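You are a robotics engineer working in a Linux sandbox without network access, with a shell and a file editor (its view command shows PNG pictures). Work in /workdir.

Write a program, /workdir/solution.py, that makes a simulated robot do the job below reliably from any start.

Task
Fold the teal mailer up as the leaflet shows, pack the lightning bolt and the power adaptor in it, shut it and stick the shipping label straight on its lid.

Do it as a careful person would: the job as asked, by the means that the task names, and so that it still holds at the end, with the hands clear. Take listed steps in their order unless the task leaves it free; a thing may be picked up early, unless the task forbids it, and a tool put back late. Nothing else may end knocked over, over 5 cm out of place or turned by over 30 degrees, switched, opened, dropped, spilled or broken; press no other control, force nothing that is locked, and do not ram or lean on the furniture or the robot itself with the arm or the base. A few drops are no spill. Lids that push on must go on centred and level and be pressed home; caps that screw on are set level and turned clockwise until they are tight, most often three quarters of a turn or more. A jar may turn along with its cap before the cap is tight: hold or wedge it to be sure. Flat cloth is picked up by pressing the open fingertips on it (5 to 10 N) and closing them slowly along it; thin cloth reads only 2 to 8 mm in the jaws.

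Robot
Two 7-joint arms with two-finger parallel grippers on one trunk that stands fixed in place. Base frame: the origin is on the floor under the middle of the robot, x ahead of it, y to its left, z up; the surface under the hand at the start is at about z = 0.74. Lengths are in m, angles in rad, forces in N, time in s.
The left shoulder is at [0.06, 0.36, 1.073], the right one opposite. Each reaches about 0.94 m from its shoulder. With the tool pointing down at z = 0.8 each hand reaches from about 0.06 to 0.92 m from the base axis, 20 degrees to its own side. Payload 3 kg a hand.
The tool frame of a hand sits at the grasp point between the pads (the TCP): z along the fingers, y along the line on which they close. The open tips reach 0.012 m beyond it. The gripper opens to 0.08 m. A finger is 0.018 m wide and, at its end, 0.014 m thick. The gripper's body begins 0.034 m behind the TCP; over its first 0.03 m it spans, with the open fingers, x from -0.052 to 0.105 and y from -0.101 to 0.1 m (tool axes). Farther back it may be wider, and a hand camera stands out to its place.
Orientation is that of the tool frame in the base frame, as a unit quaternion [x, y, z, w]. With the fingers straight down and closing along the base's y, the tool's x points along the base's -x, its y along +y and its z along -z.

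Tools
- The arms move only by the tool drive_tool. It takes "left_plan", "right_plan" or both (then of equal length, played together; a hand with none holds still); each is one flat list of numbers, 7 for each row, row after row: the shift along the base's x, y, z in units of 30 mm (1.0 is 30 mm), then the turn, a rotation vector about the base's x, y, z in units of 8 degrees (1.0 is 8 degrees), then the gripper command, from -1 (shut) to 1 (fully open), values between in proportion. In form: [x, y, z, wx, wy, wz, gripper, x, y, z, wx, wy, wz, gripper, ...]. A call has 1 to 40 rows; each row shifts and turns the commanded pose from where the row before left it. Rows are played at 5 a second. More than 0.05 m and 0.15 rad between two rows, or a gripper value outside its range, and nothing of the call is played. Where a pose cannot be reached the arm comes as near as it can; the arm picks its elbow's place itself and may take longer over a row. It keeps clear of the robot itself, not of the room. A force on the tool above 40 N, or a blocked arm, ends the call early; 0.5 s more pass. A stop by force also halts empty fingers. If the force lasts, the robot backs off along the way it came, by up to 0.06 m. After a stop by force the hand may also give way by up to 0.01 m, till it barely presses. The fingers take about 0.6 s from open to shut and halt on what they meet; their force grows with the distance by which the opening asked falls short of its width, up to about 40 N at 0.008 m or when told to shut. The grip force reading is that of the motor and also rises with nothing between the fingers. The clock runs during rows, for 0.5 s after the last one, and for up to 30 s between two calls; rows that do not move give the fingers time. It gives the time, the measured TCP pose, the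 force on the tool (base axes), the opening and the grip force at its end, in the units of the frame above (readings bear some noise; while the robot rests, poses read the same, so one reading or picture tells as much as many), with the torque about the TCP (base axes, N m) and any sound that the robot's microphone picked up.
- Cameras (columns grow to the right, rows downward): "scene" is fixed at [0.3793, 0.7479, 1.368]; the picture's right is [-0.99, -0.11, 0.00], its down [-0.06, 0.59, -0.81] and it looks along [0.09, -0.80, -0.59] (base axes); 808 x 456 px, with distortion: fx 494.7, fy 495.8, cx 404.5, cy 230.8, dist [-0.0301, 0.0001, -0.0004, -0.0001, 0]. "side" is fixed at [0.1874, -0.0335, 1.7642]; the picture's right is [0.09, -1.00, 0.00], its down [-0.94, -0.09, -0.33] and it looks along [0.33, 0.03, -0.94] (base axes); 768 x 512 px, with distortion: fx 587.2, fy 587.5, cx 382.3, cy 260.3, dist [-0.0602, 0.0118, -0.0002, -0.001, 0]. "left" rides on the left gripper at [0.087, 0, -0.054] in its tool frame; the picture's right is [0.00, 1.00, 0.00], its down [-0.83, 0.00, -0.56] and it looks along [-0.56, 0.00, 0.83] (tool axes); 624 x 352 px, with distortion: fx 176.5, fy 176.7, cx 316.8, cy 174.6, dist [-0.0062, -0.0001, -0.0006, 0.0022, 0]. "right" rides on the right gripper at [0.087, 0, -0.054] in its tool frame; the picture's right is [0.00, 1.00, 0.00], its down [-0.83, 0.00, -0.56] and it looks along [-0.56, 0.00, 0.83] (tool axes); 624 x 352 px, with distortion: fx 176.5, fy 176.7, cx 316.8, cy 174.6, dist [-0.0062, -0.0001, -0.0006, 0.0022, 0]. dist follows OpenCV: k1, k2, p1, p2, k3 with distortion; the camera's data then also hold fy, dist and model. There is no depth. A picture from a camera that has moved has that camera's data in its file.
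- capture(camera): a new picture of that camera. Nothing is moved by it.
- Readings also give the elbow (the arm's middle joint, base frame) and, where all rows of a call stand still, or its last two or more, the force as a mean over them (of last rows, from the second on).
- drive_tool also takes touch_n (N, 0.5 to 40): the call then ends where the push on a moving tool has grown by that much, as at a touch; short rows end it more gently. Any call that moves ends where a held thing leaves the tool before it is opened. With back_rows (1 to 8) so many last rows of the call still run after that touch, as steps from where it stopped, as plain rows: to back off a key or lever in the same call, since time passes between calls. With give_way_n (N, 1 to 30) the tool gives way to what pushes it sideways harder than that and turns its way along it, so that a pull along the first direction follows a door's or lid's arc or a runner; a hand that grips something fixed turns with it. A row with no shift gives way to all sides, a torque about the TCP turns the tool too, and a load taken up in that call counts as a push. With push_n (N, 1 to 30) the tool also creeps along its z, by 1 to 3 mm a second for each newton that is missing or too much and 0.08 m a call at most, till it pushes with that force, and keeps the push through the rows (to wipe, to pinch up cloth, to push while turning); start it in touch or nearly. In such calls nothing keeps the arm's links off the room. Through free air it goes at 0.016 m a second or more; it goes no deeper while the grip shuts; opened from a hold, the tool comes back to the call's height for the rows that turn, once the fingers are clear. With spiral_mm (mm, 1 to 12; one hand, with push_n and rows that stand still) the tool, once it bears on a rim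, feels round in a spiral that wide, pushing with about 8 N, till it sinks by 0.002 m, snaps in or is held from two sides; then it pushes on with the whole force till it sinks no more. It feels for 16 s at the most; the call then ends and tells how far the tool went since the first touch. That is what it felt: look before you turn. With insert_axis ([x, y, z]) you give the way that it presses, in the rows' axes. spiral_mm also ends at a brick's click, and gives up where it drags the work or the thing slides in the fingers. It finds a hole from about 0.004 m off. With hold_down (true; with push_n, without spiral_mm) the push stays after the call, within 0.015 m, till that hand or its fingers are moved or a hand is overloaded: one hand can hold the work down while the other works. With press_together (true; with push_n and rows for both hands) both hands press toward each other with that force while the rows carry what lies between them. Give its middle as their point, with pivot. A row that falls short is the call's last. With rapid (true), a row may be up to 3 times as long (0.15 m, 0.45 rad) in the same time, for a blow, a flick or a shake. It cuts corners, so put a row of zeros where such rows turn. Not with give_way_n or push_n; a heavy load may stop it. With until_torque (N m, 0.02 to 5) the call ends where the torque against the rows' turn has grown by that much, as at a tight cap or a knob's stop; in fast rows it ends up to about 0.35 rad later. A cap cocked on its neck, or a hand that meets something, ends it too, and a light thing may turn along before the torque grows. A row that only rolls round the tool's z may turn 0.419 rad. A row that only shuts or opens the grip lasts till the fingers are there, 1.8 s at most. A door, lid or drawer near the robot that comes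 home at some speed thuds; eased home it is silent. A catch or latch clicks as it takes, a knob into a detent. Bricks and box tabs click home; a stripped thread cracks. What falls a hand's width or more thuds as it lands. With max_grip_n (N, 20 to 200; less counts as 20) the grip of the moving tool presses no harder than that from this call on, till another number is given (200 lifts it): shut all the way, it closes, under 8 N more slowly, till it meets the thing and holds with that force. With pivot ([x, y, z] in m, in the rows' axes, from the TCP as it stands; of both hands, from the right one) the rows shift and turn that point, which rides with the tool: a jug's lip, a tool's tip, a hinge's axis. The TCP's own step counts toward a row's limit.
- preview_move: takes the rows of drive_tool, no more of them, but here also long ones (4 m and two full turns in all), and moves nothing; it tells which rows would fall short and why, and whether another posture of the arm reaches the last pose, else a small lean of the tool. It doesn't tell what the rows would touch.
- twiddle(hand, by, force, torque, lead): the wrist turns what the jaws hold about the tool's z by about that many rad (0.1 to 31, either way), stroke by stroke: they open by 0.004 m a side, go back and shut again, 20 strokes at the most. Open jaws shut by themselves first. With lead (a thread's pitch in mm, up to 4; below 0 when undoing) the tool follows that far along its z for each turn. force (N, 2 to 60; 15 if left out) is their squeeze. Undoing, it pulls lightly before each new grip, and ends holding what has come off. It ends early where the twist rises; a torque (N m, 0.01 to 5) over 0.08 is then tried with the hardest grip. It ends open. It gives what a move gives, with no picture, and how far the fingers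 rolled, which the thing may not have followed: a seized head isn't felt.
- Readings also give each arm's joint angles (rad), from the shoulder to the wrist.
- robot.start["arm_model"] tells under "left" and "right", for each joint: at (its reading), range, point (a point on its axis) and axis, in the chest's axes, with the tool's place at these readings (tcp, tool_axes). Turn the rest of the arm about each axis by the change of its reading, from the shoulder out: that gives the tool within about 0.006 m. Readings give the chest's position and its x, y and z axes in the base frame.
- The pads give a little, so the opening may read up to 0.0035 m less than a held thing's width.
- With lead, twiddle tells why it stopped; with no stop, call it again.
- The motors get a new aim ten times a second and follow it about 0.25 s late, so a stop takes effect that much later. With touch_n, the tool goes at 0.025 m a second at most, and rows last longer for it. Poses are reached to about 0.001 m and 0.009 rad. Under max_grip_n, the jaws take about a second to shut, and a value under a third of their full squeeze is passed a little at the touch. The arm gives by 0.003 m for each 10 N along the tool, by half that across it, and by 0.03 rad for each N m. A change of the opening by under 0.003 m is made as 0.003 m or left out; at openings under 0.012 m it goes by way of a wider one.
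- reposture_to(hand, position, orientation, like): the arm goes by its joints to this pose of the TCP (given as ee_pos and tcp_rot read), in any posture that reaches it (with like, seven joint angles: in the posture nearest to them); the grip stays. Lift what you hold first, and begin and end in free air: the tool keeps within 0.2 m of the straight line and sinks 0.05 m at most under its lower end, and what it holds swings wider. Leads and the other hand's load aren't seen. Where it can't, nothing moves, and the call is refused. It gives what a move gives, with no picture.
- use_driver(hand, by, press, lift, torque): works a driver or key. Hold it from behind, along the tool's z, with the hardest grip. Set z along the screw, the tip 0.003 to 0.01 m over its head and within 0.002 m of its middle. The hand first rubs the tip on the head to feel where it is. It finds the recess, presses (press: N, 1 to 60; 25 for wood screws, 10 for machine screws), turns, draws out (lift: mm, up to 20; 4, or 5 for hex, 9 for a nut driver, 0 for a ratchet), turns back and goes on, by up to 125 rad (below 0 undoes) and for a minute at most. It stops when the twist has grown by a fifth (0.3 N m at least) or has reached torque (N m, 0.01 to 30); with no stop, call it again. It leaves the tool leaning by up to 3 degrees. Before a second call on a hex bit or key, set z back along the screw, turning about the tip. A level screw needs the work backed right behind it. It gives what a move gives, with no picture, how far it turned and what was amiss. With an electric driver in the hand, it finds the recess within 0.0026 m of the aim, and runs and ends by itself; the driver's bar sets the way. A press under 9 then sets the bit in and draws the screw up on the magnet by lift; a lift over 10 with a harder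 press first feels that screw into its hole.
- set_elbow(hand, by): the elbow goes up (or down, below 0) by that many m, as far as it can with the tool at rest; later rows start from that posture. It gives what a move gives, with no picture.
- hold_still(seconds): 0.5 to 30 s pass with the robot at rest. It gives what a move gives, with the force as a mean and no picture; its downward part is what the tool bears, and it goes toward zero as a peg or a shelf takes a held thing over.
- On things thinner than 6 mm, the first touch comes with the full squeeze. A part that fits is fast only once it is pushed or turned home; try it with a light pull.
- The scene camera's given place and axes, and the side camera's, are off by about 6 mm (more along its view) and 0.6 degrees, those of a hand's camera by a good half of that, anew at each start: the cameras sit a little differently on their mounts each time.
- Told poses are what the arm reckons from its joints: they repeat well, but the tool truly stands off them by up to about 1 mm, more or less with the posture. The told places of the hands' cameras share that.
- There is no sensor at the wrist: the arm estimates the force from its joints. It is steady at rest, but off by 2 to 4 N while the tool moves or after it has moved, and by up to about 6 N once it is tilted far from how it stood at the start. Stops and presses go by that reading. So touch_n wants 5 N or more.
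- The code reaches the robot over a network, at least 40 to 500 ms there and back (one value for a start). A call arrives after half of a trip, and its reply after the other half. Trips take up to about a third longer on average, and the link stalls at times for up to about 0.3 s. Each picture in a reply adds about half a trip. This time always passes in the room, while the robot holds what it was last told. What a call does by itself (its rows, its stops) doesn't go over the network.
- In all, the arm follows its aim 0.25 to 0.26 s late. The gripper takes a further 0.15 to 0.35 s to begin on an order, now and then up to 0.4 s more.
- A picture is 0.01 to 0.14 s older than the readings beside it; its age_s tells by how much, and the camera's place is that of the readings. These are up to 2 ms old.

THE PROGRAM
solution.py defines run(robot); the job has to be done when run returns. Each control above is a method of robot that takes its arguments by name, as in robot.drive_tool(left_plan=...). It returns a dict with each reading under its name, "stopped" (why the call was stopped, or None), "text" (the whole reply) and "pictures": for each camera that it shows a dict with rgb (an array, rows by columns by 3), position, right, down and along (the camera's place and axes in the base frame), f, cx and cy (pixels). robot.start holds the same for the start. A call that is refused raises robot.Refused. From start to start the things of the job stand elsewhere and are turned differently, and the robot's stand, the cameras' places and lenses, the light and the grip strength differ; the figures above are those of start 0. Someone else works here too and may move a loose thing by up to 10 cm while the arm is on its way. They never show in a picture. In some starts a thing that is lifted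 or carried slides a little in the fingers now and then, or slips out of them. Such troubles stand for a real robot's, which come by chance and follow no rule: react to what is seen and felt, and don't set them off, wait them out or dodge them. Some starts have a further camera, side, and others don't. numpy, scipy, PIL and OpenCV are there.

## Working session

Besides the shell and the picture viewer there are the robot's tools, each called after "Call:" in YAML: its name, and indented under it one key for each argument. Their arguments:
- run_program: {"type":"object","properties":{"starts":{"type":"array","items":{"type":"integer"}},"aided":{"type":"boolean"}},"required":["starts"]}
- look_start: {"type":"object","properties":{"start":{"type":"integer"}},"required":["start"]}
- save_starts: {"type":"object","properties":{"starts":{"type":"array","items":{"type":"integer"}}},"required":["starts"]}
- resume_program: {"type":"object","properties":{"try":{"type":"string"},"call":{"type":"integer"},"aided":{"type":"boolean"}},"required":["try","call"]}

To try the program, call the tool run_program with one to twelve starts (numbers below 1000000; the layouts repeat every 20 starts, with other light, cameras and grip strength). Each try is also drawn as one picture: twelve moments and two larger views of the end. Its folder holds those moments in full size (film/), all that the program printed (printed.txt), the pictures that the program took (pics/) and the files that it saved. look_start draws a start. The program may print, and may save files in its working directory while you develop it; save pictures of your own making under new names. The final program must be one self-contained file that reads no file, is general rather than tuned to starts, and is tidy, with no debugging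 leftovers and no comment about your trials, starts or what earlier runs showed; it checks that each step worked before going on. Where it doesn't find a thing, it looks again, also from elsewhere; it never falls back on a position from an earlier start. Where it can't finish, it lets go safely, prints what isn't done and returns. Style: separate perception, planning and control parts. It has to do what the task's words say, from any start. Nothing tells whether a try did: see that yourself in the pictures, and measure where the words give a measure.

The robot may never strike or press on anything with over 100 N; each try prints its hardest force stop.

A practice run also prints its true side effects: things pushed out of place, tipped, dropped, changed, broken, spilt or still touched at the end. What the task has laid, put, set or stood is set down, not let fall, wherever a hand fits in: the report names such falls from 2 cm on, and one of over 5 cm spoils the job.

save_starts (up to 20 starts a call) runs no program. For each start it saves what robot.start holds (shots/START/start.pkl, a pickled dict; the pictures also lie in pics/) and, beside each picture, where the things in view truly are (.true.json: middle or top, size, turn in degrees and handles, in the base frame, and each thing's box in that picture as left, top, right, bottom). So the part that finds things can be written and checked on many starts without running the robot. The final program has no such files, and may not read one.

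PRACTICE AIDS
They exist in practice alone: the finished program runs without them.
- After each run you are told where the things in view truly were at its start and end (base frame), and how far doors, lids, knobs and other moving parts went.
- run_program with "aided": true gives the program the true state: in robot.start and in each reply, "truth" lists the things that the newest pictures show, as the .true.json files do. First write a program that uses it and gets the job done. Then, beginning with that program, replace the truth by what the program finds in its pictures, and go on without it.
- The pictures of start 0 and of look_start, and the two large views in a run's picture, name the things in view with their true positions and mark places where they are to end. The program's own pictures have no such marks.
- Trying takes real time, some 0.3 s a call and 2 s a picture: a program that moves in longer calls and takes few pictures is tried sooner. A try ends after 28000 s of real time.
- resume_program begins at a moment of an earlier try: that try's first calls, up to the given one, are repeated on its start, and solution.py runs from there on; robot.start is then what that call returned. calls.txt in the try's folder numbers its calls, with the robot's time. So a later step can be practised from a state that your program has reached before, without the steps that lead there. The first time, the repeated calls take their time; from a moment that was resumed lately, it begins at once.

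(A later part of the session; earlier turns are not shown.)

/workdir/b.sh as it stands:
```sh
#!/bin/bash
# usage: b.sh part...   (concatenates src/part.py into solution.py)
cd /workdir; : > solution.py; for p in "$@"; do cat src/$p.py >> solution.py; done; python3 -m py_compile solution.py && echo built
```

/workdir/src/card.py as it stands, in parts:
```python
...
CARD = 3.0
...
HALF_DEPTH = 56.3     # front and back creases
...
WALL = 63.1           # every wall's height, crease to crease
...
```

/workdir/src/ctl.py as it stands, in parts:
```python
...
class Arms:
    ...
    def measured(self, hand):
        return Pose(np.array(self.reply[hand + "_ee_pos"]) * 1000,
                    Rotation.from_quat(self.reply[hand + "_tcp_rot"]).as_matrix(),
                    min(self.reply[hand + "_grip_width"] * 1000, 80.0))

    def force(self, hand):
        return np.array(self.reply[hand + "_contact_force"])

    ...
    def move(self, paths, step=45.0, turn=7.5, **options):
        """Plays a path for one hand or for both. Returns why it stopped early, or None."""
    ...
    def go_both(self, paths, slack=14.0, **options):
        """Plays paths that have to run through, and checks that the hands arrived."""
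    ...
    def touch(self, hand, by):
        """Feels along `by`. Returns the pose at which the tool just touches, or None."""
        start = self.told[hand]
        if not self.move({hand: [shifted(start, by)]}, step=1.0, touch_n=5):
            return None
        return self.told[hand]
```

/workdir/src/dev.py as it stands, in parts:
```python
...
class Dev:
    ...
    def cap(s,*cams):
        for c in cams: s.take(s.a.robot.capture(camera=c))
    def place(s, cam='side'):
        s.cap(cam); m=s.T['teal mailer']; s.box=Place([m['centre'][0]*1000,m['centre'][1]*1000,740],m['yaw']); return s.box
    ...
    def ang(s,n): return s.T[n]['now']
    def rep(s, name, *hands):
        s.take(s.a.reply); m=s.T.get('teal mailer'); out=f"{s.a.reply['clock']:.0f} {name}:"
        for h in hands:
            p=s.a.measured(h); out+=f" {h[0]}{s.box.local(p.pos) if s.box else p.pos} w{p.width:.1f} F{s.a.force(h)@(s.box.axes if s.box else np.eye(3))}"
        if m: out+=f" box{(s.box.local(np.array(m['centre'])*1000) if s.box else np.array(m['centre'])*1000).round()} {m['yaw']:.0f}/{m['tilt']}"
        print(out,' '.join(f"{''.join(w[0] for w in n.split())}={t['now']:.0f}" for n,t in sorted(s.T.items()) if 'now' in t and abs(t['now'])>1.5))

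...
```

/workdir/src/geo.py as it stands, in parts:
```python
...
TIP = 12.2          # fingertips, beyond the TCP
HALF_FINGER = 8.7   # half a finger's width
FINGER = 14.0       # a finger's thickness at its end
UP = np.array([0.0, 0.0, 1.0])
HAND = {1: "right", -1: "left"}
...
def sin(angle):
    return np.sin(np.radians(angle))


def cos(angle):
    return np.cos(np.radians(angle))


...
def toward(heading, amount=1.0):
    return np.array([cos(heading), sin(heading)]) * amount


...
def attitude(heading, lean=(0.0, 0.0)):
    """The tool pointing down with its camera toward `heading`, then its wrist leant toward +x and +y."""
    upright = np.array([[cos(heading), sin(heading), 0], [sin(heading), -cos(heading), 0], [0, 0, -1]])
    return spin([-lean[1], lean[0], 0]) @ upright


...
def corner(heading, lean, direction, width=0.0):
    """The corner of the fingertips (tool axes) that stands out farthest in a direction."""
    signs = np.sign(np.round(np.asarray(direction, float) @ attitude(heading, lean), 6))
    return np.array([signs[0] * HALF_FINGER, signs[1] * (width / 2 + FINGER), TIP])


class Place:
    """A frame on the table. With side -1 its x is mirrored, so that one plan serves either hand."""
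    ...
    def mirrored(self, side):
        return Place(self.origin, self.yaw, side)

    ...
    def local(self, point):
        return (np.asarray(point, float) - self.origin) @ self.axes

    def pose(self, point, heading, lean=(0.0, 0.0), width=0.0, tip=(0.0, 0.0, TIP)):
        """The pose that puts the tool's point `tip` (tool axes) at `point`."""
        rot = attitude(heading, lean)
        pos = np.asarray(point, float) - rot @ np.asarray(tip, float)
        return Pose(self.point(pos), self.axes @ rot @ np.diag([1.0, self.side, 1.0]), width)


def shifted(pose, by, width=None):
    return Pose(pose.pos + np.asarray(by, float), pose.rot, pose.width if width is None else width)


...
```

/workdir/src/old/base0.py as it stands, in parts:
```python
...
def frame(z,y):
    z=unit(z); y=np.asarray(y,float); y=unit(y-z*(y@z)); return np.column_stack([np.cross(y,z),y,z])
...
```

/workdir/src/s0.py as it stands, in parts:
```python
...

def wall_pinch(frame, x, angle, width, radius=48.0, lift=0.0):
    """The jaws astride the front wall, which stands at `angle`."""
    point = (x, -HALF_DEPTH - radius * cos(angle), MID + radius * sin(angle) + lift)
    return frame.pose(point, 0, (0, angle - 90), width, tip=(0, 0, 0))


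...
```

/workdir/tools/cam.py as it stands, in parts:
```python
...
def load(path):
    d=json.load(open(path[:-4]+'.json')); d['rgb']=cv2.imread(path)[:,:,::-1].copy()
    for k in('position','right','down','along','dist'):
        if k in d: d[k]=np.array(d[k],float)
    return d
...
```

Call:
resume_program:
  try: "015_start16"
  call: 4
  aided: true

```text
start 16: the program ran to its end; ended at 29 s after 11 calls; force stops 1, the hardest at 40 N; side effects: order box is still touched; picture: runs/017_start16/film.png
truly, at the start (base frame, m): teal mailer middle [0.423, 0.002, 0.741], turned -82.0 degrees; lightning bolt middle [0.537, 0.267, 0.748], turned -145.0 degrees; teal mailer inside top [0.427, 0.002, 0.743], turned -82.0 degrees; power adaptor middle [0.549, 0.404, 0.751], turned 160.0 degrees; shipping label middle [0.602, -0.355, 0.815], turned -65.0 degrees; label feeder middle [0.637, -0.339, 0.777], turned -65.0 degrees; teal mailer left lid wing middle [0.582, 0.13, 0.741], turned to 0.0 degrees (shut 90.0, open 0.0); teal mailer right back ear middle [0.525, -0.1, 0.741], turned to 0.0 degrees (shut 90.0, open 0.0); teal mailer right inner wall middle [0.45, -0.191, 0.741], turned to 0.0 degrees (shut 90.0, open 0.0); teal mailer right wall top middle [0.445, -0.157, 0.741], turned to 0.0 degrees (shut 90.0, open 0.0); teal mailer left back ear middle [0.493, 0.127, 0.741], turned to 0.0 degrees (shut 90.0, open 0.0); teal mailer right lid wing middle [0.611, -0.079, 0.741], turned to 0.0 degrees (shut 90.0, open 0.0); teal mailer right outer wall middle [0.44, -0.122, 0.741], turned to -0.0 degrees (shut 90.0, open 0.0); teal mailer left inner wall middle [0.397, 0.194, 0.741], turned to 0.0 degrees (shut 90.0, open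 0.0); pink neon reel middle [0.875, 0.38, 0.758], turned 12.0 degrees; teal mailer left wall top middle [0.401, 0.16, 0.741], turned to 0.0 degrees (shut 90.0, open 0.0)
truly, at the end (base frame, m): teal mailer middle [0.426, 0.002, 0.741], turned -82.0 degrees; lightning bolt middle [0.537, 0.267, 0.748], turned -145.0 degrees; teal mailer inside top [0.43, 0.002, 0.743], turned -82.0 degrees; power adaptor middle [0.549, 0.404, 0.751], turned 160.0 degrees; shipping label middle [0.602, -0.355, 0.815], turned -65.0 degrees; teal mailer front wall middle [0.339, -0.011, 0.742], turned to 1.0 degrees (shut 90.0, open 0.0); teal mailer back wall middle [0.513, 0.014, 0.741], turned to -0.0 degrees (shut 90.0, open 0.0); teal mailer right front ear middle [0.357, -0.125, 0.742], turned to 0.0 degrees (shut 90.0, open 0.0); teal mailer left back ear middle [0.495, 0.128, 0.742], turned to 0.0 degrees (shut 90.0, open 0.0); teal mailer left outer wall middle [0.408, 0.125, 0.742], turned to 0.0 degrees (shut 90.0, open 0.0); teal mailer lid middle [0.599, 0.026, 0.742], turned to 0.0 degrees (shut 90.0, open 0.0); teal mailer right back ear middle [0.528, -0.1, 0.742], turned to 0.0 degrees (shut 90.0, open 0.0); teal mailer left wall top middle [0.403, 0.16, 0.742], turned to -0.0 degrees (shut 90.0, open 0.0); teal mailer left front ear middle [0.324, 0.103, 0.742], turned to 0.0 degrees (shut 90.0, open 0.0); teal mailer right outer wall middle [0.444, -0.122, 0.742], turned to 0.0 degrees (shut 90.0, open 0.0); teal mailer left lid wing middle [0.584, 0.131, 0.742], turned to 0.0 degrees (shut 90.0, open 0.0)
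truly, parts that move: teal mailer left lid wing turns from 90 (shut) to 0 (open) degrees: 0 at the start, 0 to 0 on the way, 0 at the end; teal mailer right back ear turns from 90 (shut) to 0 (open) degrees: 0 at the start, 0 to 0 on the way, 0 at the end; teal mailer right inner wall turns from 90 (shut) to 0 (open) degrees: 0 at the start, 0 to 0 on the way, 0 at the end; teal mailer right wall top turns from 90 (shut) to 0 (open) degrees: 0 at the start, 0 to 0 on the way, -0 at the end; teal mailer left back ear turns from 90 (shut) to 0 (open) degrees: 0 at the start, 0 to 0 on the way, 0 at the end; teal mailer right lid wing turns from 90 (shut) to 0 (open) degrees: 0 at the start, 0 to 0 on the way, 0 at the end; teal mailer right outer wall turns from 90 (shut) to 0 (open) degrees: -0 at the start, -0 to -0 on the way, 0 at the end; teal mailer left inner wall turns from 90 (shut) to 0 (open) degrees: 0 at the start, 0 to 0 on the way, 0 at the end
17 in: r[  28.1 -129.5   13.5] w0.0 F[-1.2 -2.8  0.1] l[-19.4  34.1  17.6] w39.8 F[-4.1 -5.7 24.1] box[-0. -0.  1.] -82/0 
19 in: r[  28.6 -129.    13.5] w0.0 F[-2.  -2.6 -2.1] l[-19.4  34.2  17.6] w39.8 F[-3.9 -5.6 23.9] box[-0. -0.  1.] -82/0 
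20 in: r[  27.9 -128.1   13.9] w0.0 F[-1.8 -1.9 -1.5] l[-19.3  34.2  17.6] w39.8 F[-4.  -5.5 24. ] box[-0. -0.  1.] -82/0 
22 in: r[  28.3 -128.    14. ] w0.0 F[-1.4 -3.1 -1.5] l[-19.3  34.3  17.6] w39.8 F[-3.8 -5.3 23.7] box[ 1. -0.  1.] -82/0 
23 in: r[  27.8 -127.8   14. ] w0.0 F[-1.6 -5.6  0.1] l[-19.3  34.4  17.6] w39.8 F[-3.5 -5.  23.6] box[1. 1. 1.] -82/0 
24 3: r[  28.3 -127.1   15.9] w0.0 F[-0.6 -4.6 -1.6] box[1. 1. 1.] -82/0 
   tip below mid-edge -1.21 0.9
26 6: r[  28.5 -125.9   16.9] w0.0 F[-1.5 -1.7  0.9] box[-0.  3.  1.] -82/0 
   tip below mid-edge -2.1 1.0
27 9: r[  29.1 -123.3   19.7] w0.0 F[-0.7 -2.4  0.1] box[-0.  3.  1.] -82/0 
   tip below mid-edge -4.9 1.0
29 12: r[  28.9 -121.3   22.9] w0.0 F[-1.8 -1.1 -0.2] box[-0.  3.  1.] -82/0 
   tip below mid-edge -8.1 1.0
```

```bash
cd /workdir && cat > src/x3.py <<'E'

def main(a,d):
    arms=a; B=Place([423.2,1.6,740],-82.1); d.box=B; frame=B; lifter='right'
    nail = np.array([-HALF_FINGER, 0, TIP])
    def flat(y, z): return frame.pose((28, y, z), -90, tip=nail)
    def pad(y, z): return frame.pose((28, y, z), 0, (0,-3), 80, tip=(0,40,TIP))
    def outer(y, z): return frame.pose((28, y, z), 0, tip=(0,-FINGER,TIP))
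    def go(*p,**k):
        s=arms.move({lifter:p},**k)
        if s: print('STOP',s[:60])
    a.go('left',shifted(a.told['left'],UP*3),step=1)
    for name,lift,z0,top in (('flat',flat,0,9),('flat',flat,-1.5,9),('flat',flat,0,30)):
        d.cap('right'); edge=-119.4+B.local(np.array(d.T['teal mailer']['centre'])*1000)[1]
        go(lift(edge - 6, 12), 2, lift(edge - 6, z0), lift(edge - 2, z0),0.7,lift(edge+2,z0),step=15)
        d.rep('in '+name,lifter,'left')
        for t in range(3,top+1,3):
            go(lift(edge+2+t/6+WALL*(1-cos(t)),z0+WALL*sin(t)),step=1.2)
            d.rep(t,lifter); w=d.ang('front wall')
            print('   tip below mid-edge',round(1.5+63*sin(w)-(B.local(arms.measured(lifter).pos)[2]-TIP),2),w)
            if w<t-5: break
        go(shifted(a.told[lifter],frame.axes@(0,-12,0)))
E
./b.sh geo card ctl dev s0 x3
```

```text
built
```

Call:
resume_program:
  try: "015_start16"
  call: 4
  aided: true

```text
start 16: the program ran to its end; ended at 45 s after 18 calls; force stops 1, the hardest at 40 N; side effects: order box is still touched; picture: runs/018_start16/film.png
truly, at the start (base frame, m): teal mailer middle [0.423, 0.002, 0.741], turned -82.0 degrees; lightning bolt middle [0.537, 0.267, 0.748], turned -145.0 degrees; teal mailer inside top [0.427, 0.002, 0.743], turned -82.0 degrees; power adaptor middle [0.549, 0.404, 0.751], turned 160.0 degrees; shipping label middle [0.602, -0.355, 0.815], turned -65.0 degrees; label feeder middle [0.637, -0.339, 0.777], turned -65.0 degrees; teal mailer left lid wing middle [0.582, 0.13, 0.741], turned to 0.0 degrees (shut 90.0, open 0.0); teal mailer right back ear middle [0.525, -0.1, 0.741], turned to 0.0 degrees (shut 90.0, open 0.0); teal mailer right inner wall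 middle [0.45, -0.191, 0.741], turned to 0.0 degrees (shut 90.0, open 0.0); teal mailer right wall top middle [0.445, -0.157, 0.741], turned to 0.0 degrees (shut 90.0, open 0.0); teal mailer left back ear middle [0.493, 0.127, 0.741], turned to 0.0 degrees (shut 90.0, open 0.0); teal mailer right lid wing middle [0.611, -0.079, 0.741], turned to 0.0 degrees (shut 90.0, open 0.0); teal mailer right outer wall middle [0.44, -0.122, 0.741], turned to -0.0 degrees (shut 90.0, open 0.0); teal mailer left inner wall middle [0.397, 0.194, 0.741], turned to 0.0 degrees (shut 90.0, open 0.0); pink neon reel middle [0.875, 0.38, 0.758], turned 12.0 degrees; teal mailer left wall top middle [0.401, 0.16, 0.741], turned to 0.0 degrees (shut 90.0, open 0.0)
truly, at the end (base frame, m): teal mailer middle [0.431, 0.003, 0.741], turned -81.0 degrees; lightning bolt middle [0.537, 0.267, 0.748], turned -145.0 degrees; teal mailer inside top [0.435, 0.003, 0.743], turned -81.0 degrees; power adaptor middle [0.549, 0.404, 0.751], turned 160.0 degrees; shipping label middle [0.602, -0.355, 0.815], turned -65.0 degrees; teal mailer front wall middle [0.345, -0.011, 0.742], turned to 0.9 degrees (shut 90.0, open 0.0); teal mailer back wall middle [0.518, 0.016, 0.741], turned to -0.0 degrees (shut 90.0, open 0.0); teal mailer right front ear middle [0.364, -0.124, 0.742], turned to 0.0 degrees (shut 90.0, open 0.0); teal mailer left outer wall middle [0.412, 0.126, 0.742], turned to 0.0 degrees (shut 90.0, open 0.0); teal mailer left back ear middle [0.499, 0.13, 0.742], turned to 0.0 degrees (shut 90.0, open 0.0); teal mailer left wall top middle [0.407, 0.161, 0.742], turned to -0.0 degrees (shut 90.0, open 0.0); teal mailer right back ear middle [0.535, -0.097, 0.742], turned to 0.0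 degrees (shut 90.0, open 0.0); teal mailer right outer wall middle [0.451, -0.121, 0.742], turned to 0.0 degrees (shut 90.0, open 0.0); teal mailer lid middle [0.604, 0.03, 0.741], turned to 0.0 degrees (shut 90.0, open 0.0); teal mailer left front ear middle [0.328, 0.103, 0.742], turned to 0.0 degrees (shut 90.0, open 0.0); teal mailer left lid wing middle [0.588, 0.134, 0.742], turned to 0.0 degrees (shut 90.0, open 0.0)
truly, parts that move: teal mailer left lid wing turns from 90 (shut) to 0 (open) degrees: 0 at the start, 0 to 0 on the way, 0 at the end; teal mailer right back ear turns from 90 (shut) to 0 (open) degrees: 0 at the start, 0 to 0 on the way, 0 at the end; teal mailer right inner wall turns from 90 (shut) to 0 (open) degrees: 0 at the start, 0 to 0 on the way, 0 at the end; teal mailer right wall top turns from 90 (shut) to 0 (open) degrees: 0 at the start, 0 to 0 on the way, -0 at the end; teal mailer left back ear turns from 90 (shut) to 0 (open) degrees: 0 at the start, 0 to 0 on the way, 0 at the end; teal mailer right lid wing turns from 90 (shut) to 0 (open) degrees: 0 at the start, 0 to 0 on the way, 0 at the end; teal mailer right outer wall turns from 90 (shut) to 0 (open) degrees: -0 at the start, -0 to -0 on the way, 0 at the end; teal mailer left inner wall turns from 90 (shut) to 0 (open) degrees: 0 at the start, 0 to 0 on the way, 0 at the end
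19 in flat: r[  28.7 -126.9   12.5] w0.0 F[ 0.7 -6.1  0.3] l[-19.1  35.   17.8] w39.8 F[-1.5 -1.6 15.1] box[1. 1. 1.] -82/0 
20 3: r[  28.8 -126.6   15.4] w0.0 F[-0.2 -4.1 -1.3] box[1. 2. 1.] -82/0 fw=2
   tip below mid-edge 0.61 2.1
22 6: r[  29.1 -125.7   18.2] w0.0 F[-0.3 -7.1 -2.6] box[1. 2. 1.] -82/0 fw=4
   tip below mid-edge 0.11 4.2
24 9: r[  29.  -125.1   21.7] w0.0 F[ 1.1 -5.6 -1.1] box[1. 3. 1.] -82/0 fw=6
   tip below mid-edge -1.31 6.1
STOP stopped in row 12 (right hand): the force on the tool passed
29 in flat: r[  29.1 -126.5   12.6] w0.0 F[-0.9 -1.8 -0.2] l[-19.1  36.4  18.2] w39.8 F[-1.3  2.6  2.4] box[1. 3. 1.] -82/0 
31 3: r[  27.5 -123.2   14.5] w0.0 F[-0.  -4.4  0.3] box[0. 5. 2.] -82/0 
   tip below mid-edge -0.14 0.6
32 6: r[  28.1 -122.6   16.5] w0.0 F[ 2.1 -1.8 -1.1] box[0. 5. 2.] -81/1 fw=2
   tip below mid-edge -1.04 1.6
34 9: r[  28.  -121.6   20.2] w0.0 F[ 0.  -1.9 -2. ] box[0. 6. 3.] -81/1 fw=3
   tip below mid-edge -3.53 2.7
40 in flat: r[  27.7 -120.6   12.5] w0.0 F[0.  0.2 0.1] l[-19.  36.  18.] w39.8 F[0.5 2.3 2.6] box[-0.  7.  1.] -81/0 
42 3: r[  27.6 -119.6   15.7] w0.0 F[-1.  -1.8  0.1] box[-0.  8.  1.] -81/0 
   tip below mid-edge -1.01 0.9
43 6: r[  28.5 -118.6   19.1] w0.0 F[ 0.3  0.9 -0.9] box[-0.  8.  1.] -81/0 
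   tip below mid-edge -4.41 0.9
```

```bash
cd /workdir && python3 - <<'E'
import json
for s in range(20):
    import glob
    for f in glob.glob(f'shots/{s}/pics/*side*.true.json')+glob.glob(f'shots/{s}/pics/*scene*.true.json'):
        T={t['name']:t for t in json.load(open(f))['things']}
        if 'teal mailer' in T:
            m=T['teal mailer']; print(s,m['centre'][:2],m['yaw'],{k[:5]:(v['centre'][:2],v['yaw']) for k,v in T.items() if k in('lightning bolt','power adaptor','label feeder')}); break
E
cat > src/x3.py <<'E'

def main(a,d):
    arms=a; B=d.place(); frame=B; lifter,holder='right','left'
    lean = toward(120, 25)
    def hold(z): return frame.pose((-20, 36, z), 120, lean, 40, corner(120, lean, -UP))
    nail = np.array([-HALF_FINGER, 0, TIP])
    def lift(y, z): return frame.pose((28, y, z), -90, tip=nail)
    def go(*p,**k):
        s=arms.move({lifter:p},**k)
        if s: print('STOP',s[:60])
    edge=-119.4
    arms.go_both({holder: [hold(120), hold(8)], lifter: [lift(-62, 120), lift(-62, 7)]})
    z0 = frame.local(arms.touch(lifter, -9 * UP).pos)[2] - TIP - CARD
    arms.go_both({lifter: [lift(-62, 12), lift(edge - 6, 12)], holder: [1.0, hold(z0 + CARD - 6)]})
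    print('floor',z0)
    for n,extra in ((5,.5),(3,1),(8,.4)):
        d.cap('right'); edge=-119.4+B.local(np.array(d.T['teal mailer']['centre'])*1000)[1]
        go(lift(edge - 4, 12), lift(edge-4,4),1, lift(edge - 4, z0), 0.8,lift(edge+2,z0),step=15)
        d.rep('in',lifter,'left')
        go(*[lift(edge+2+extra*k+WALL*(1-cos(36*k/n)),z0+WALL*sin(36*k/n)) for k in range(1,n+1)])
        d.rep(n,lifter,'left')
        go(shifted(a.told[lifter],frame.axes@(0,-25,0))); d.rep('rel')
        if d.ang('front wall')>3: break
E
./b.sh geo card ctl dev s0 x3
```

```text
0 [0.535, 0.075] 140.0 {'light': ([0.68, 0.281], 112.0), 'power': ([0.425, 0.298], 123.0), 'label': ([0.518, -0.324], -65.0)}
1 [0.474, 0.033] -25.0 {'light': ([0.658, 0.397], 82.0), 'power': ([0.483, 0.386], -124.0), 'label': ([0.641, -0.234], -61.0)}
2 [0.487, -0.149] 17.0 {'light': ([0.503, 0.276], 108.0), 'power': ([0.32, 0.276], -129.0), 'label': ([0.546, -0.395], -90.0)}
3 [0.5, -0.037] -86.0 {'light': ([0.563, 0.415], -150.0), 'power': ([0.621, 0.285], -62.0)}
4 [0.519, 0.004] -118.0 {'light': ([0.448, 0.271], -100.0), 'power': ([0.548, 0.219], 58.0), 'label': ([0.727, -0.42], -84.0)}
5 [0.54, -0.007] -116.0 {'light': ([0.521, 0.299], -13.0), 'power': ([0.666, 0.254], -8.0), 'label': ([0.794, -0.282], -127.0)}
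6 [0.457, -0.013] -78.0 {'light': ([0.744, 0.174], 7.0), 'power': ([0.574, 0.371], 39.0), 'label': ([0.681, -0.279], -94.0)}
7 [0.513, 0.171] -54.0 {'light': ([0.641, 0.442], -56.0), 'power': ([0.487, 0.374], -126.0)}
8 [0.462, 0.11] -95.0 {'light': ([0.675, 0.304], -46.0), 'power': ([0.378, 0.355], -34.0), 'label': ([0.661, -0.274], -60.0)}
9 [0.474, 0.078] -106.0 {'light': ([0.694, 0.335], -28.0), 'power': ([0.455, 0.388], 0.0), 'label': ([0.689, -0.201], -104.0)}
10 [0.324, 0.005] -91.0 {'light': ([0.31, 0.346], -87.0), 'power': ([0.51, 0.253], -113.0), 'label': ([0.512, -0.311], -114.0)}
11 [0.566, 0.016] -128.0 {'light': ([0.692, 0.363], -76.0), 'power': ([0.497, 0.277], 5.0), 'label': ([0.641, -0.379], -77.0)}
12 [0.636, -0.005] 157.0 {'light': ([0.575, 0.421], 95.0), 'power': ([0.778, 0.179], 23.0)}
13 [0.335, -0.046] -76.0 {'light': ([0.588, 0.245], 178.0), 'power': ([0.417, 0.265], 141.0), 'label': ([0.492, -0.381], -69.0)}
14 [0.344, -0.038] -87.0 {'light': ([0.399, 0.246], 169.0), 'power': ([0.559, 0.179], -84.0), 'label': ([0.576, -0.353], -114.0)}
15 [0.54, 0.119] -104.0 {'light': ([0.76, 0.286], 38.0), 'power': ([0.825, 0.162], 58.0), 'label': ([0.713, -0.28], -84.0)}
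16 [0.423, 0.002] -82.0 {'light': ([0.537, 0.267], -145.0), 'power': ([0.549, 0.404], 160.0), 'label': ([0.637, -0.339], -65.0)}
17 [0.439, 0.071] -49.0 {'light': ([0.438, 0.399], -108.0), 'power': ([0.325, 0.44], 154.0), 'label': ([0.497, -0.224], -62.0)}
18 [0.549, -0.008] -61.0 {'light': ([0.799, 0.331], -48.0), 'power': ([0.525, 0.327], -128.0), 'label': ([0.692, -0.285], -76.0)}
19 [0.592, -0.034] 7.0 {'light': ([0.719, 0.385], 137.0), 'power': ([0.45, 0.338], -143.0), 'label': ([0.646, -0.345], -90.0)}
built
```

Call:
run_program:
  starts: [6]
  aided: true

```text
start 6: the program ran to its end; ended at 29 s after 16 calls; force stops 0; side effects: order box is still touched; picture: runs/019_start6/film.png
truly, at the start (base frame, m): teal mailer middle [0.457, -0.013, 0.741], turned -78.0 degrees; lightning bolt middle [0.744, 0.174, 0.748], turned 7.0 degrees; teal mailer inside top [0.461, -0.013, 0.743], turned -78.0 degrees; power adaptor middle [0.574, 0.371, 0.751], turned 39.0 degrees; shipping label middle [0.643, -0.276, 0.815], turned -94.0 degrees; teal mailer left back ear middle [0.519, 0.117, 0.741], turned to 0.0 degrees (shut 90.0, open 0.0); teal mailer left lid wing middle [0.607, 0.125, 0.741], turned to 0.0 degrees (shut 90.0, open 0.0); teal mailer left inner wall middle [0.418, 0.177, 0.741], turned to 0.0 degrees (shut 90.0, open 0.0); teal mailer left wall top middle [0.425, 0.143, 0.741], turned to 0.0 degrees (shut 90.0, open 0.0); teal mailer left outer wall middle [0.432, 0.109, 0.741], turned to -0.0 degrees (shut 90.0, open 0.0); teal mailer back wall middle [0.543, 0.004, 0.741], turned to -0.0 degrees (shut 90.0, open 0.0); teal mailer lid middle [0.628, 0.022, 0.741], turned to -0.0 degrees (shut 90.0, open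 0.0); teal mailer left front ear middle [0.349, 0.082, 0.741], turned to -0.0 degrees (shut 90.0, open 0.0); label feeder middle [0.681, -0.279, 0.777], turned -94.0 degrees; teal mailer right back ear middle [0.565, -0.109, 0.741], turned to 0.0 degrees (shut 90.0, open 0.0); teal mailer tuck flap middle [0.709, 0.038, 0.741], turned to -0.0 degrees (shut 90.0, open 0.0)
truly, at the end (base frame, m): teal mailer middle [0.459, -0.014, 0.741], turned -78.0 degrees; lightning bolt middle [0.744, 0.174, 0.748], turned 7.0 degrees; teal mailer inside top [0.463, -0.013, 0.743], turned -78.0 degrees; power adaptor middle [0.574, 0.371, 0.751], turned 39.0 degrees; shipping label middle [0.643, -0.276, 0.815], turned -94.0 degrees; teal mailer back wall middle [0.545, 0.005, 0.741], turned to 0.0 degrees (shut 90.0, open 0.0); teal mailer front wall middle [0.373, -0.032, 0.742], turned to 1.3 degrees (shut 90.0, open 0.0); teal mailer left back ear middle [0.52, 0.117, 0.742], turned to 0.0 degrees (shut 90.0, open 0.0); teal mailer right front ear middle [0.398, -0.144, 0.742], turned to 0.0 degrees (shut 90.0, open 0.0); teal mailer left outer wall middle [0.433, 0.108, 0.741], turned to 0.0 degrees (shut 90.0, open 0.0); teal mailer lid middle [0.63, 0.023, 0.742], turned to -0.0 degrees (shut 90.0, open 0.0); teal mailer right back ear middle [0.568, -0.108, 0.742], turned to 0.0 degrees (shut 90.0, open 0.0); teal mailer left wall top middle [0.426, 0.143, 0.742], turned to -0.0 degrees (shut 90.0, open 0.0); teal mailer right outer wall middle [0.485, -0.136, 0.742], turned to 0.0 degrees (shut 90.0, open 0.0); teal mailer left front ear middle [0.35, 0.08, 0.742], turned to 0.0 degrees (shut 90.0, open 0.0); teal mailer left lid wing middle [0.608, 0.126, 0.742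], turned to 0.0 degrees (shut 90.0, open 0.0)
truly, parts that move: teal mailer left back ear turns from 90 (shut) to 0 (open) degrees: 0 at the start, 0 to 0 on the way, 0 at the end; teal mailer left lid wing turns from 90 (shut) to 0 (open) degrees: 0 at the start, 0 to 0 on the way, 0 at the end; teal mailer left inner wall turns from 90 (shut) to 0 (open) degrees: 0 at the start, 0 to 0 on the way, 0 at the end; teal mailer left wall top turns from 90 (shut) to 0 (open) degrees: 0 at the start, 0 to 0 on the way, -0 at the end; teal mailer left outer wall turns from 90 (shut) to 0 (open) degrees: -0 at the start, -0 to -0 on the way, 0 at the end; teal mailer back wall turns from 90 (shut) to 0 (open) degrees: -0 at the start, -0 to 0.1 on the way, 0 at the end; teal mailer lid turns from 90 (shut) to 0 (open) degrees: -0 at the start, -0 to -0 on the way, -0 at the end; teal mailer left front ear turns from 90 (shut) to 0 (open) degrees: -0 at the start, -0 to -0 on the way, 0 at the end
floor 0.40000000000002345
14 in: r[  28.1 -127.    12.2] w0.0 F[ 1.2 -4.4  1.8] l[-17.7  34.9  17.5] w40.0 F[-2.9 -4.7 15.3] box[0. 1. 1.] -78/0 
15 5: r[  27.3 -111.6   49.9] w0.0 F[0.4 0.6 0.1] l[-17.5  35.7  17.5] w40.0 F[-1.8 -3.7 14.2] box[1. 2. 1.] -78/0 
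16 rel: box[1. 2. 1.] -78/0 
20 in: r[  27.8 -125.9   13.1] w0.0 F[ 0.1 -3.4  0.5] l[-17.4  35.8  17.5] w40.0 F[-1.5 -3.1 13.4] box[1. 2. 1.] -78/0 
21 3: r[  27.8 -109.8   50. ] w0.0 F[ 1.  -0.9 -1.3] l[-17.4  36.   17.5] w40.0 F[-1.5 -2.8 13.2] box[1. 2. 1.] -78/0 
22 rel: box[1. 2. 1.] -78/0 
26 in: r[  27.5 -125.6   13.1] w0.0 F[ 1.3 -0.4  0.5] l[-17.4  36.   17.5] w40.0 F[-1.2 -2.9 13. ] box[1. 2. 1.] -78/0 
28 8: r[  27.7 -109.4   50.3] w0.0 F[ 0.9 -0.1 -0.7] l[-17.4  36.   17.5] w40.0 F[-1.4 -2.6 12.5] box[1. 2. 1.] -78/0 
29 rel: box[1. 2. 1.] -78/0
```

```bash
cd /workdir && python3 - <<'E'
s=open('src/x3.py').read()
a=s.index("    for n,extra in")
s=s[:a]+'''    for top,dt in ((12,3),(24,3),(36,3),(36,3)):
        d.cap('right'); edge=-119.4+B.local(np.array(d.T['teal mailer']['centre'])*1000)[1]
        go(lift(edge - 3, 12), lift(edge-3,4),1, lift(edge - 3, z0-1),0.8,lift(edge+2.5,z0-1),45,
           *[lift(edge+2.5+t*.1+WALL*(1-cos(t)),z0-1+WALL*sin(t)) for t in range(dt,top+1,dt)],step=15)
        d.rep(top,lifter,'left')
        go(shifted(a.told[lifter],frame.axes@(0,-25,0))); d.rep('rel'); print(d.ang('front wall'))
        if d.ang('front wall')>12: break
'''
s=s.replace("hold(z0 + CARD - 6)","hold(z0 + CARD - 7.5)")
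open('src/x3.py','w').write(s)
E
./b.sh geo card ctl dev s0 x3
```

```text
built
```

Call:
run_program:
  starts: [6]
  aided: true

```text
start 6: the program ran to its end; ended at 36 s after 16 calls; force stops 0; side effects: order box is still touched; picture: runs/020_start6/film.png
truly, at the start (base frame, m): teal mailer middle [0.457, -0.013, 0.741], turned -78.0 degrees; lightning bolt middle [0.744, 0.174, 0.748], turned 7.0 degrees; teal mailer inside top [0.461, -0.013, 0.743], turned -78.0 degrees; power adaptor middle [0.574, 0.371, 0.751], turned 39.0 degrees; shipping label middle [0.643, -0.276, 0.815], turned -94.0 degrees; teal mailer left back ear middle [0.519, 0.117, 0.741], turned to 0.0 degrees (shut 90.0, open 0.0); teal mailer left lid wing middle [0.607, 0.125, 0.741], turned to 0.0 degrees (shut 90.0, open 0.0); teal mailer left inner wall middle [0.418, 0.177, 0.741], turned to 0.0 degrees (shut 90.0, open 0.0); teal mailer left wall top middle [0.425, 0.143, 0.741], turned to 0.0 degrees (shut 90.0, open 0.0); teal mailer left outer wall middle [0.432, 0.109, 0.741], turned to -0.0 degrees (shut 90.0, open 0.0); teal mailer back wall middle [0.543, 0.004, 0.741], turned to -0.0 degrees (shut 90.0, open 0.0); teal mailer lid middle [0.628, 0.022, 0.741], turned to -0.0 degrees (shut 90.0, open 0.0); teal mailer left front ear middle [0.349, 0.082, 0.741], turned to -0.0 degrees (shut 90.0, open 0.0); label feeder middle [0.681, -0.279, 0.777], turned -94.0 degrees; teal mailer right back ear middle [0.565, -0.109, 0.741], turned to 0.0 degrees (shut 90.0, open 0.0); teal mailer tuck flap middle [0.709, 0.038, 0.741], turned to -0.0 degrees (shut 90.0, open 0.0)
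truly, at the end (base frame, m): teal mailer middle [0.463, -0.014, 0.741], turned -76.0 degrees; lightning bolt middle [0.744, 0.174, 0.748], turned 7.0 degrees; teal mailer inside top [0.467, -0.013, 0.743], turned -76.0 degrees; power adaptor middle [0.574, 0.371, 0.751], turned 39.0 degrees; shipping label middle [0.643, -0.276, 0.815], turned -94.0 degrees; teal mailer back wall middle [0.549, 0.007, 0.741], turned to 0.0 degrees (shut 90.0, open 0.0); teal mailer front wall middle [0.379, -0.035, 0.748], turned to 11.8 degrees (shut 90.0, open 0.0); teal mailer left back ear middle [0.52, 0.119, 0.742], turned to 0.0 degrees (shut 90.0, open 0.0); teal mailer left outer wall middle [0.433, 0.108, 0.742], turned to 0.1 degrees (shut 90.0, open 0.0); teal mailer right front ear middle [0.407, -0.146, 0.748], turned to 0.0 degrees (shut 90.0, open 0.0); teal mailer lid middle [0.633, 0.028, 0.742], turned to -0.0 degrees (shut 90.0, open 0.0); teal mailer right back ear middle [0.575, -0.105, 0.742], turned to 0.0 degrees (shut 90.0, open 0.0); teal mailer left wall top middle [0.425, 0.141, 0.742], turned to -0.0 degrees (shut 90.0, open 0.0); teal mailer right outer wall middle [0.493, -0.135, 0.742], turned to 0.0 degrees (shut 90.0, open 0.0); teal mailer left front ear middle [0.352, 0.077, 0.748], turned to 0.0 degrees (shut 90.0, open 0.0); teal mailer left lid wing middle [0.608, 0.13, 0.742], turned to 0.0 degrees (shut 90.0, open 0.0)
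truly, parts that move: teal mailer left back ear turns from 90 (shut) to 0 (open) degrees: 0 at the start, 0 to 0 on the way, 0 at the end; teal mailer left lid wing turns from 90 (shut) to 0 (open) degrees: 0 at the start, 0 to 0 on the way, 0 at the end; teal mailer left inner wall turns from 90 (shut) to 0 (open) degrees: 0 at the start, 0 to 0 on the way, 0 at the end; teal mailer left wall top turns from 90 (shut) to 0 (open) degrees: 0 at the start, 0 to 0 on the way, -0 at the end; teal mailer left outer wall turns from 90 (shut) to 0 (open) degrees: -0 at the start, -0 to 0.1 on the way, 0.1 at the end; teal mailer back wall turns from 90 (shut) to 0 (open) degrees: -0 at the start, -0 to -0 on the way, 0 at the end; teal mailer lid turns from 90 (shut) to 0 (open) degrees: -0 at the start, -0 to -0 on the way, -0 at the end; teal mailer left front ear turns from 90 (shut) to 0 (open) degrees: -0 at the start, -0 to -0 on the way, 0 at the end
floor 0.3000000000000007
15 12: r[  27.1 -123.    24.7] w0.0 F[-0.6 -0.7 -0.9] l[-17.6  35.4  17.4] w40.0 F[-1.8 -3.  16.9] box[1. 1. 1.] -78/0 
16 rel: box[1. 1. 1.] -78/0 
0.1
21 24: r[  27.1 -116.7   37.7] w0.0 F[-0.9 -0.  -0.4] l[-17.4  36.5  17.5] w40.0 F[-0.6 -0.3 15.3] box[2. 3. 1.] -78/0 
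22 rel: box[2. 3. 1.] -78/0 
-0.0
28 36: r[  26.5 -106.8   48.8] w0.0 F[ 1.2 -0.7 -2.3] l[-17.5  37.7  17.6] w39.8 F[ 0.5  2.9 13.5] box[2. 5. 1.] -77/0 
29 rel: box[2. 5. 1.] -77/0 
0.0
35 36: r[  27.9 -109.    48.9] w0.0 F[  4.5 -11.7   2.9] l[-17.7  38.6  17.7] w39.6 F[ 0.1  5.1 13. ] box[2. 7. 1.] -76/0 fw=35
36 rel: box[2. 6. 1.] -76/0 fw=12
11.8
```

```bash
cd /workdir && python3 - <<'E'
s=open('src/x3.py').read()
a=s.index("    for top,dt in")
s=s[:a]+'''    for top,dt in ((40,4),(40,4),(40,4)):
        d.cap('right'); edge=-119.4+B.local(np.array(d.T['teal mailer']['centre'])*1000)[1]
        go(lift(edge - 4, 12), lift(edge-4,4),1, lift(edge - 4, z0-.3),0.8,lift(edge+2,z0-.3),step=15)
        y=edge+2
        for k in range(8):
            f=-(a.force(lifter)@B.axes)[1]; print(round(f,1),end=' ')
            if f>11: break
            y+=np.clip((13-f)/4,.8,2.4); go(lift(y,z0-.3),step=.8)
        d.rep('in',lifter,'left')
        go(*[lift(y+t*.03+WALL*(1-cos(t)),z0-.3+WALL*sin(t)) for t in range(dt,top+1,dt)])
        d.rep(top,lifter,'left')
        go(shifted(a.told[lifter],frame.axes@(0,-25,0))); d.rep('rel'); print(d.ang('front wall'))
        if d.ang('front wall')>10: break
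'''
s=s.replace("hold(z0 + CARD - 7.5)","hold(z0 + CARD - 8.5)")
open('src/x3.py','w').write(s)
E
./b.sh geo card ctl dev s0 x3
```

```text
built
```

Call:
run_program:
  starts: [6,3]
  aided: true

```text
start 6: the program ran to its end; ended at 22 s after 12 calls; force stops 0; side effects: order box is still touched; picture: runs/021_start6/film.png
truly, at the start (base frame, m): teal mailer middle [0.457, -0.013, 0.741], turned -78.0 degrees; lightning bolt middle [0.744, 0.174, 0.748], turned 7.0 degrees; teal mailer inside top [0.461, -0.013, 0.743], turned -78.0 degrees; power adaptor middle [0.574, 0.371, 0.751], turned 39.0 degrees; shipping label middle [0.643, -0.276, 0.815], turned -94.0 degrees; teal mailer left back ear middle [0.519, 0.117, 0.741], turned to 0.0 degrees (shut 90.0, open 0.0); teal mailer left lid wing middle [0.607, 0.125, 0.741], turned to 0.0 degrees (shut 90.0, open 0.0); teal mailer left inner wall middle [0.418, 0.177, 0.741], turned to 0.0 degrees (shut 90.0, open 0.0); teal mailer left wall top middle [0.425, 0.143, 0.741], turned to 0.0 degrees (shut 90.0, open 0.0); teal mailer left outer wall middle [0.432, 0.109, 0.741], turned to -0.0 degrees (shut 90.0, open 0.0); teal mailer back wall middle [0.543, 0.004, 0.741], turned to -0.0 degrees (shut 90.0, open 0.0); teal mailer lid middle [0.628, 0.022, 0.741], turned to -0.0 degrees (shut 90.0, open 0.0); teal mailer left front ear middle [0.349, 0.082, 0.741], turned to -0.0 degrees (shut 90.0, open 0.0); label feeder middle [0.681, -0.279, 0.777], turned -94.0 degrees; teal mailer right back ear middle [0.565, -0.109, 0.741], turned to 0.0 degrees (shut 90.0, open 0.0); teal mailer tuck flap middle [0.709, 0.038, 0.741], turned to -0.0 degrees (shut 90.0, open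 0.0)
truly, at the end (base frame, m): teal mailer middle [0.462, -0.013, 0.741], turned -78.0 degrees; lightning bolt middle [0.744, 0.174, 0.748], turned 7.0 degrees; teal mailer inside top [0.466, -0.012, 0.743], turned -78.0 degrees; power adaptor middle [0.574, 0.371, 0.751], turned 39.0 degrees; shipping label middle [0.643, -0.276, 0.815], turned -94.0 degrees; teal mailer back wall middle [0.548, 0.006, 0.742], turned to 0.0 degrees (shut 90.0, open 0.0); teal mailer front wall middle [0.377, -0.032, 0.749], turned to 14.4 degrees (shut 90.0, open 0.0); teal mailer right front ear middle [0.402, -0.144, 0.749], turned to 0.0 degrees (shut 90.0, open 0.0); teal mailer left back ear middle [0.522, 0.118, 0.742], turned to 0.0 degrees (shut 90.0, open 0.0); teal mailer left outer wall middle [0.435, 0.109, 0.742], turned to 0.0 degrees (shut 90.0, open 0.0); teal mailer lid middle [0.632, 0.024, 0.742], turned to -0.0 degrees (shut 90.0, open 0.0); teal mailer right back ear middle [0.571, -0.107, 0.742], turned to 0.0 degrees (shut 90.0, open 0.0); teal mailer left wall top middle [0.428, 0.143, 0.742], turned to -0.0 degrees (shut 90.0, open 0.0); teal mailer right outer wall middle [0.488, -0.135, 0.742], turned to 0.0 degrees (shut 90.0, open 0.0); teal mailer left front ear middle [0.354, 0.081, 0.749], turned to 0.0 degrees (shut 90.0, open 0.0); teal mailer left lid wing middle [0.61, 0.127, 0.742], turned to 0.0 degrees (shut 90.0, open 0.0)
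truly, parts that move: teal mailer left back ear turns from 90 (shut) to 0 (open) degrees: 0 at the start, 0 to 0 on the way, 0 at the end; teal mailer left lid wing turns from 90 (shut) to 0 (open) degrees: 0 at the start, 0 to 0 on the way, 0 at the end; teal mailer left inner wall turns from 90 (shut) to 0 (open) degrees: 0 at the start, 0 to 0 on the way, 0 at the end; teal mailer left wall top turns from 90 (shut) to 0 (open) degrees: 0 at the start, 0 to 0 on the way, -0 at the end; teal mailer left outer wall turns from 90 (shut) to 0 (open) degrees: -0 at the start, -0 to 0.1 on the way, 0 at the end; teal mailer back wall turns from 90 (shut) to 0 (open) degrees: -0 at the start, -0 to 0.1 on the way, 0 at the end; teal mailer lid turns from 90 (shut) to 0 (open) degrees: -0 at the start, -0 to -0 on the way, -0 at the end; teal mailer left front ear turns from 90 (shut) to 0 (open) degrees: -0 at the start, -0 to -0 on the way, 0 at the end
floor 0.3000000000000007
3.4 7.2 8.6 10.2 11.3 18 in: r[  28.  -124.8   11.9] w0.0 F[  1.  -11.3   1.3] l[-17.8  36.4  17.6] w40.0 F[-1.7 -1.6 17.9] box[1. 3. 1.] -78/0 
21 40: r[  28.3 -108.8   52.6] w0.0 F[ 1.8 -9.8  1.2] l[-17.8  37.9  17.5] w39.8 F[-1.   2.  16.6] box[1. 5. 1.] -78/0 fw=40
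22 rel: box[1. 5. 1.] -78/0 fw=14
14.4

start 3: the program ran to its end; ended at 31 s after 18 calls; force stops 0; side effects: order box is still touched; picture: runs/021_start3/film.png
truly, at the start (base frame, m): teal mailer middle [0.5, -0.037, 0.741], turned -86.0 degrees; lightning bolt middle [0.563, 0.415, 0.748], turned -150.0 degrees; teal mailer inside top [0.504, -0.036, 0.743], turned -86.0 degrees; power adaptor middle [0.621, 0.285, 0.751], turned -62.0 degrees; shipping label middle [0.695, -0.324, 0.815], turned -112.0 degrees; teal mailer right wall top middle [0.511, -0.196, 0.741], turned to 0.0 degrees (shut 90.0, open 0.0); teal mailer right outer wall middle [0.509, -0.161, 0.741], turned to -0.0 degrees (shut 90.0, open 0.0); teal mailer right inner wall middle [0.514, -0.23, 0.741], turned to 0.0 degrees (shut 90.0, open 0.0); teal mailer right back ear middle [0.595, -0.145, 0.741], turned to 0.0 degrees (shut 90.0, open 0.0); teal mailer left inner wall middle [0.486, 0.157, 0.741], turned to 0.0 degrees (shut 90.0, open 0.0); teal mailer right front ear middle [0.422, -0.157, 0.741], turned to -0.0 degrees (shut 90.0, open 0.0); teal mailer left wall top middle [0.489, 0.123, 0.741], turned to 0.0 degrees (shut 90.0, open 0.0); teal mailer right lid wing middle [0.682, -0.129, 0.741], turned to 0.0 degrees (shut 90.0, open 0.0); teal mailer back wall middle [0.588, -0.03, 0.741], turned to -0.0 degrees (shut 90.0, open 0.0); teal mailer left outer wall middle [0.491, 0.088, 0.741], turned to -0.0 degrees (shut 90.0, open 0.0); teal mailer front wall middle [0.413, -0.043, 0.741], turned to 0.0 degrees (shut 90.0, open 0.0)
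truly, at the end (base frame, m): teal mailer middle [0.506, -0.038, 0.741], turned -85.0 degrees; lightning bolt middle [0.563, 0.415, 0.748], turned -150.0 degrees; teal mailer inside top [0.51, -0.037, 0.743], turned -85.0 degrees; power adaptor middle [0.621, 0.285, 0.751], turned -62.0 degrees; shipping label middle [0.695, -0.324, 0.815], turned -112.0 degrees; teal mailer back wall middle [0.594, -0.029, 0.742], turned to 0.0 degrees (shut 90.0, open 0.0); teal mailer front wall middle [0.42, -0.046, 0.75], turned to 15.5 degrees (shut 90.0, open 0.0); teal mailer left back ear middle [0.582, 0.085, 0.742], turned to 0.0 degrees (shut 90.0, open 0.0); teal mailer left outer wall middle [0.494, 0.087, 0.742], turned to 0.0 degrees (shut 90.0, open 0.0); teal mailer right front ear middle [0.432, -0.16, 0.75], turned to 0.0 degrees (shut 90.0, open 0.0); teal mailer lid middle [0.68, -0.021, 0.742], turned to -0.0 degrees (shut 90.0, open 0.0); teal mailer right back ear middle [0.603, -0.144, 0.742], turned to 0.0 degrees (shut 90.0, open 0.0); teal mailer left wall top middle [0.491, 0.122, 0.742], turned to -0.0 degrees (shut 90.0, open 0.0); teal mailer right outer wall middle [0.518, -0.162, 0.742], turned to 0.1 degrees (shut 90.0, open 0.0); teal mailer left front ear middle [0.41, 0.069, 0.75], turned to 0.0 degrees (shut 90.0, open 0.0); teal mailer left lid wing middle [0.67, 0.084, 0.742], turned to 0.0 degrees (shut 90.0, open 0.0)
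truly, parts that move: teal mailer right wall top turns from 90 (shut) to 0 (open) degrees: 0 at the start, 0 to 0 on the way, -0 at the end; teal mailer right outer wall turns from 90 (shut) to 0 (open) degrees: -0 at the start, -0 to 0.1 on the way, 0.1 at the end; teal mailer right inner wall turns from 90 (shut) to 0 (open) degrees: 0 at the start, 0 to 0 on the way, 0 at the end; teal mailer right back ear turns from 90 (shut) to 0 (open) degrees: 0 at the start, 0 to 0 on the way, 0 at the end; teal mailer left inner wall turns from 90 (shut) to 0 (open) degrees: 0 at the start, 0 to 0 on the way, 0 at the end; teal mailer right front ear turns from 90 (shut) to 0 (open) degrees: -0 at the start, -0 to -0 on the way, 0 at the end; teal mailer left wall top turns from 90 (shut) to 0 (open) degrees: 0 at the start, 0 to 0 on the way, -0 at the end; teal mailer right lid wing turns from 90 (shut) to 0 (open) degrees: 0 at the start, 0 to 0 on the way, 0 at the end
floor -0.09999999999997833
5.3 8.3 8.9 10.1 11.0 18 in: r[  28.5 -125.7   12. ] w0.0 F[  1.7 -11.    6. ] l[-19.3  37.1  17.4] w40.0 F[-0.  -3.2 21.8] box[0. 3. 1.] -86/0 
21 40: r[  27.9 -105.6   52.2] w0.0 F[-0.4 -0.8 -0.4] l[-19.2  39.1  17.3] w39.8 F[ 0.8  1.7 20.2] box[0. 5. 1.] -85/0 fw=2
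22 rel: box[0. 5. 1.] -85/0 fw=2
2.2
3.0 9.5 12.6 28 in: r[  27.6 -122.9   12.1] w0.0 F[ -0.6 -12.6   6.9] l[-19.2  39.1  17.3] w39.8 F[ 1.4  2.4 19.5] box[0. 5. 1.] -85/0 fw=2
30 40: r[  28.7 -106.6   51.6] w0.0 F[  2.3 -12.1   3. ] l[-19.5  39.8  17.4] w39.8 F[ 1.7  3.6 19. ] box[1. 6. 1.] -85/0 fw=42
31 rel: box[1. 6. 1.] -85/0 fw=16
15.5
```

```bash
cd /workdir && python3 - <<'E'
s=open('src/s0.py').read()
b=s.index("def wall_pinch")
s='''
PRESS = 8.5   # a hand told this far into the table presses with about 20 N


def raise_front(arms, box, side, d):
    lifter, holder = HAND[side], HAND[-side]
    frame = box.mirrored(side)
    lean = toward(120, 25)
    nail = np.array([-HALF_FINGER, 0, TIP])

    def hold(z):
        return frame.pose((-20, 38, z), 120, lean, 40, corner(120, lean, -UP))

    def lift(y, z):
        return frame.pose((28, y, z), -90, tip=nail)

    def tip():
        return frame.local(arms.measured(lifter).pos) + attitude(-90) @ nail

    def push():
        return -(arms.force(lifter) @ frame.axes)[1]

    edge = -HALF_DEPTH - WALL
    arms.go_both({holder: [hold(120), hold(8)], lifter: [lift(-62, 120), lift(-62, 7)]})
    arms.touch(lifter, -9 * UP)
    floor = tip()[2] - CARD
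    arms.go_both({lifter: [lift(-62, 12), lift(edge - 5, 12)], holder: [1.0, hold(floor + CARD - PRESS)]})
    for attempt in range(5):
        y, z = edge + 3, floor - 0.3
        arms.go(lifter, lift(edge - 5, 12), lift(edge - 5, 4), 1.0, lift(edge - 5, z), 0.8, lift(y, z), step=15)
        for _ in range(7):
            if push() > 11.5:
                break
            y += np.clip((14 - push()) / 3, 0.8, 2.4)
            arms.go(lifter, lift(y, z), step=0.8)
        d.rep('in', lifter, holder)
        edge = tip()[1] + 1.5
        arms.go(lifter, *[lift(y + 0.02 * t + WALL * (1 - cos(t)), z + WALL * sin(t)) for t in range(4, 49, 4)])
        d.rep('top', lifter)
        lifted = push() > 4.5
        arms.go(lifter, lift(edge - 5, 46), step=15)
        if lifted:
            break
    shift = edge + HALF_DEPTH + WALL
    arms.go(lifter, lift(edge - 5, 8), 4.0, lift(edge + 4, 10), lift(edge + 10, 21), lift(edge + 20, 32), 7.0,
            lift(edge + 35, 40), lift(-60 + shift, 42), step=15)
    d.rep('over', lifter, holder)
    arms.go(lifter, lift(-100, 45), step=15)
    arms.go_both({lifter: [lift(-100, 140)], holder: [hold(10), hold(140)]})
    d.rep('free', lifter, holder)


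'''+s[b:]
open('src/s0.py','w').write(s)
E
./b.sh geo card ctl dev s0 x2
```

```text
built
```

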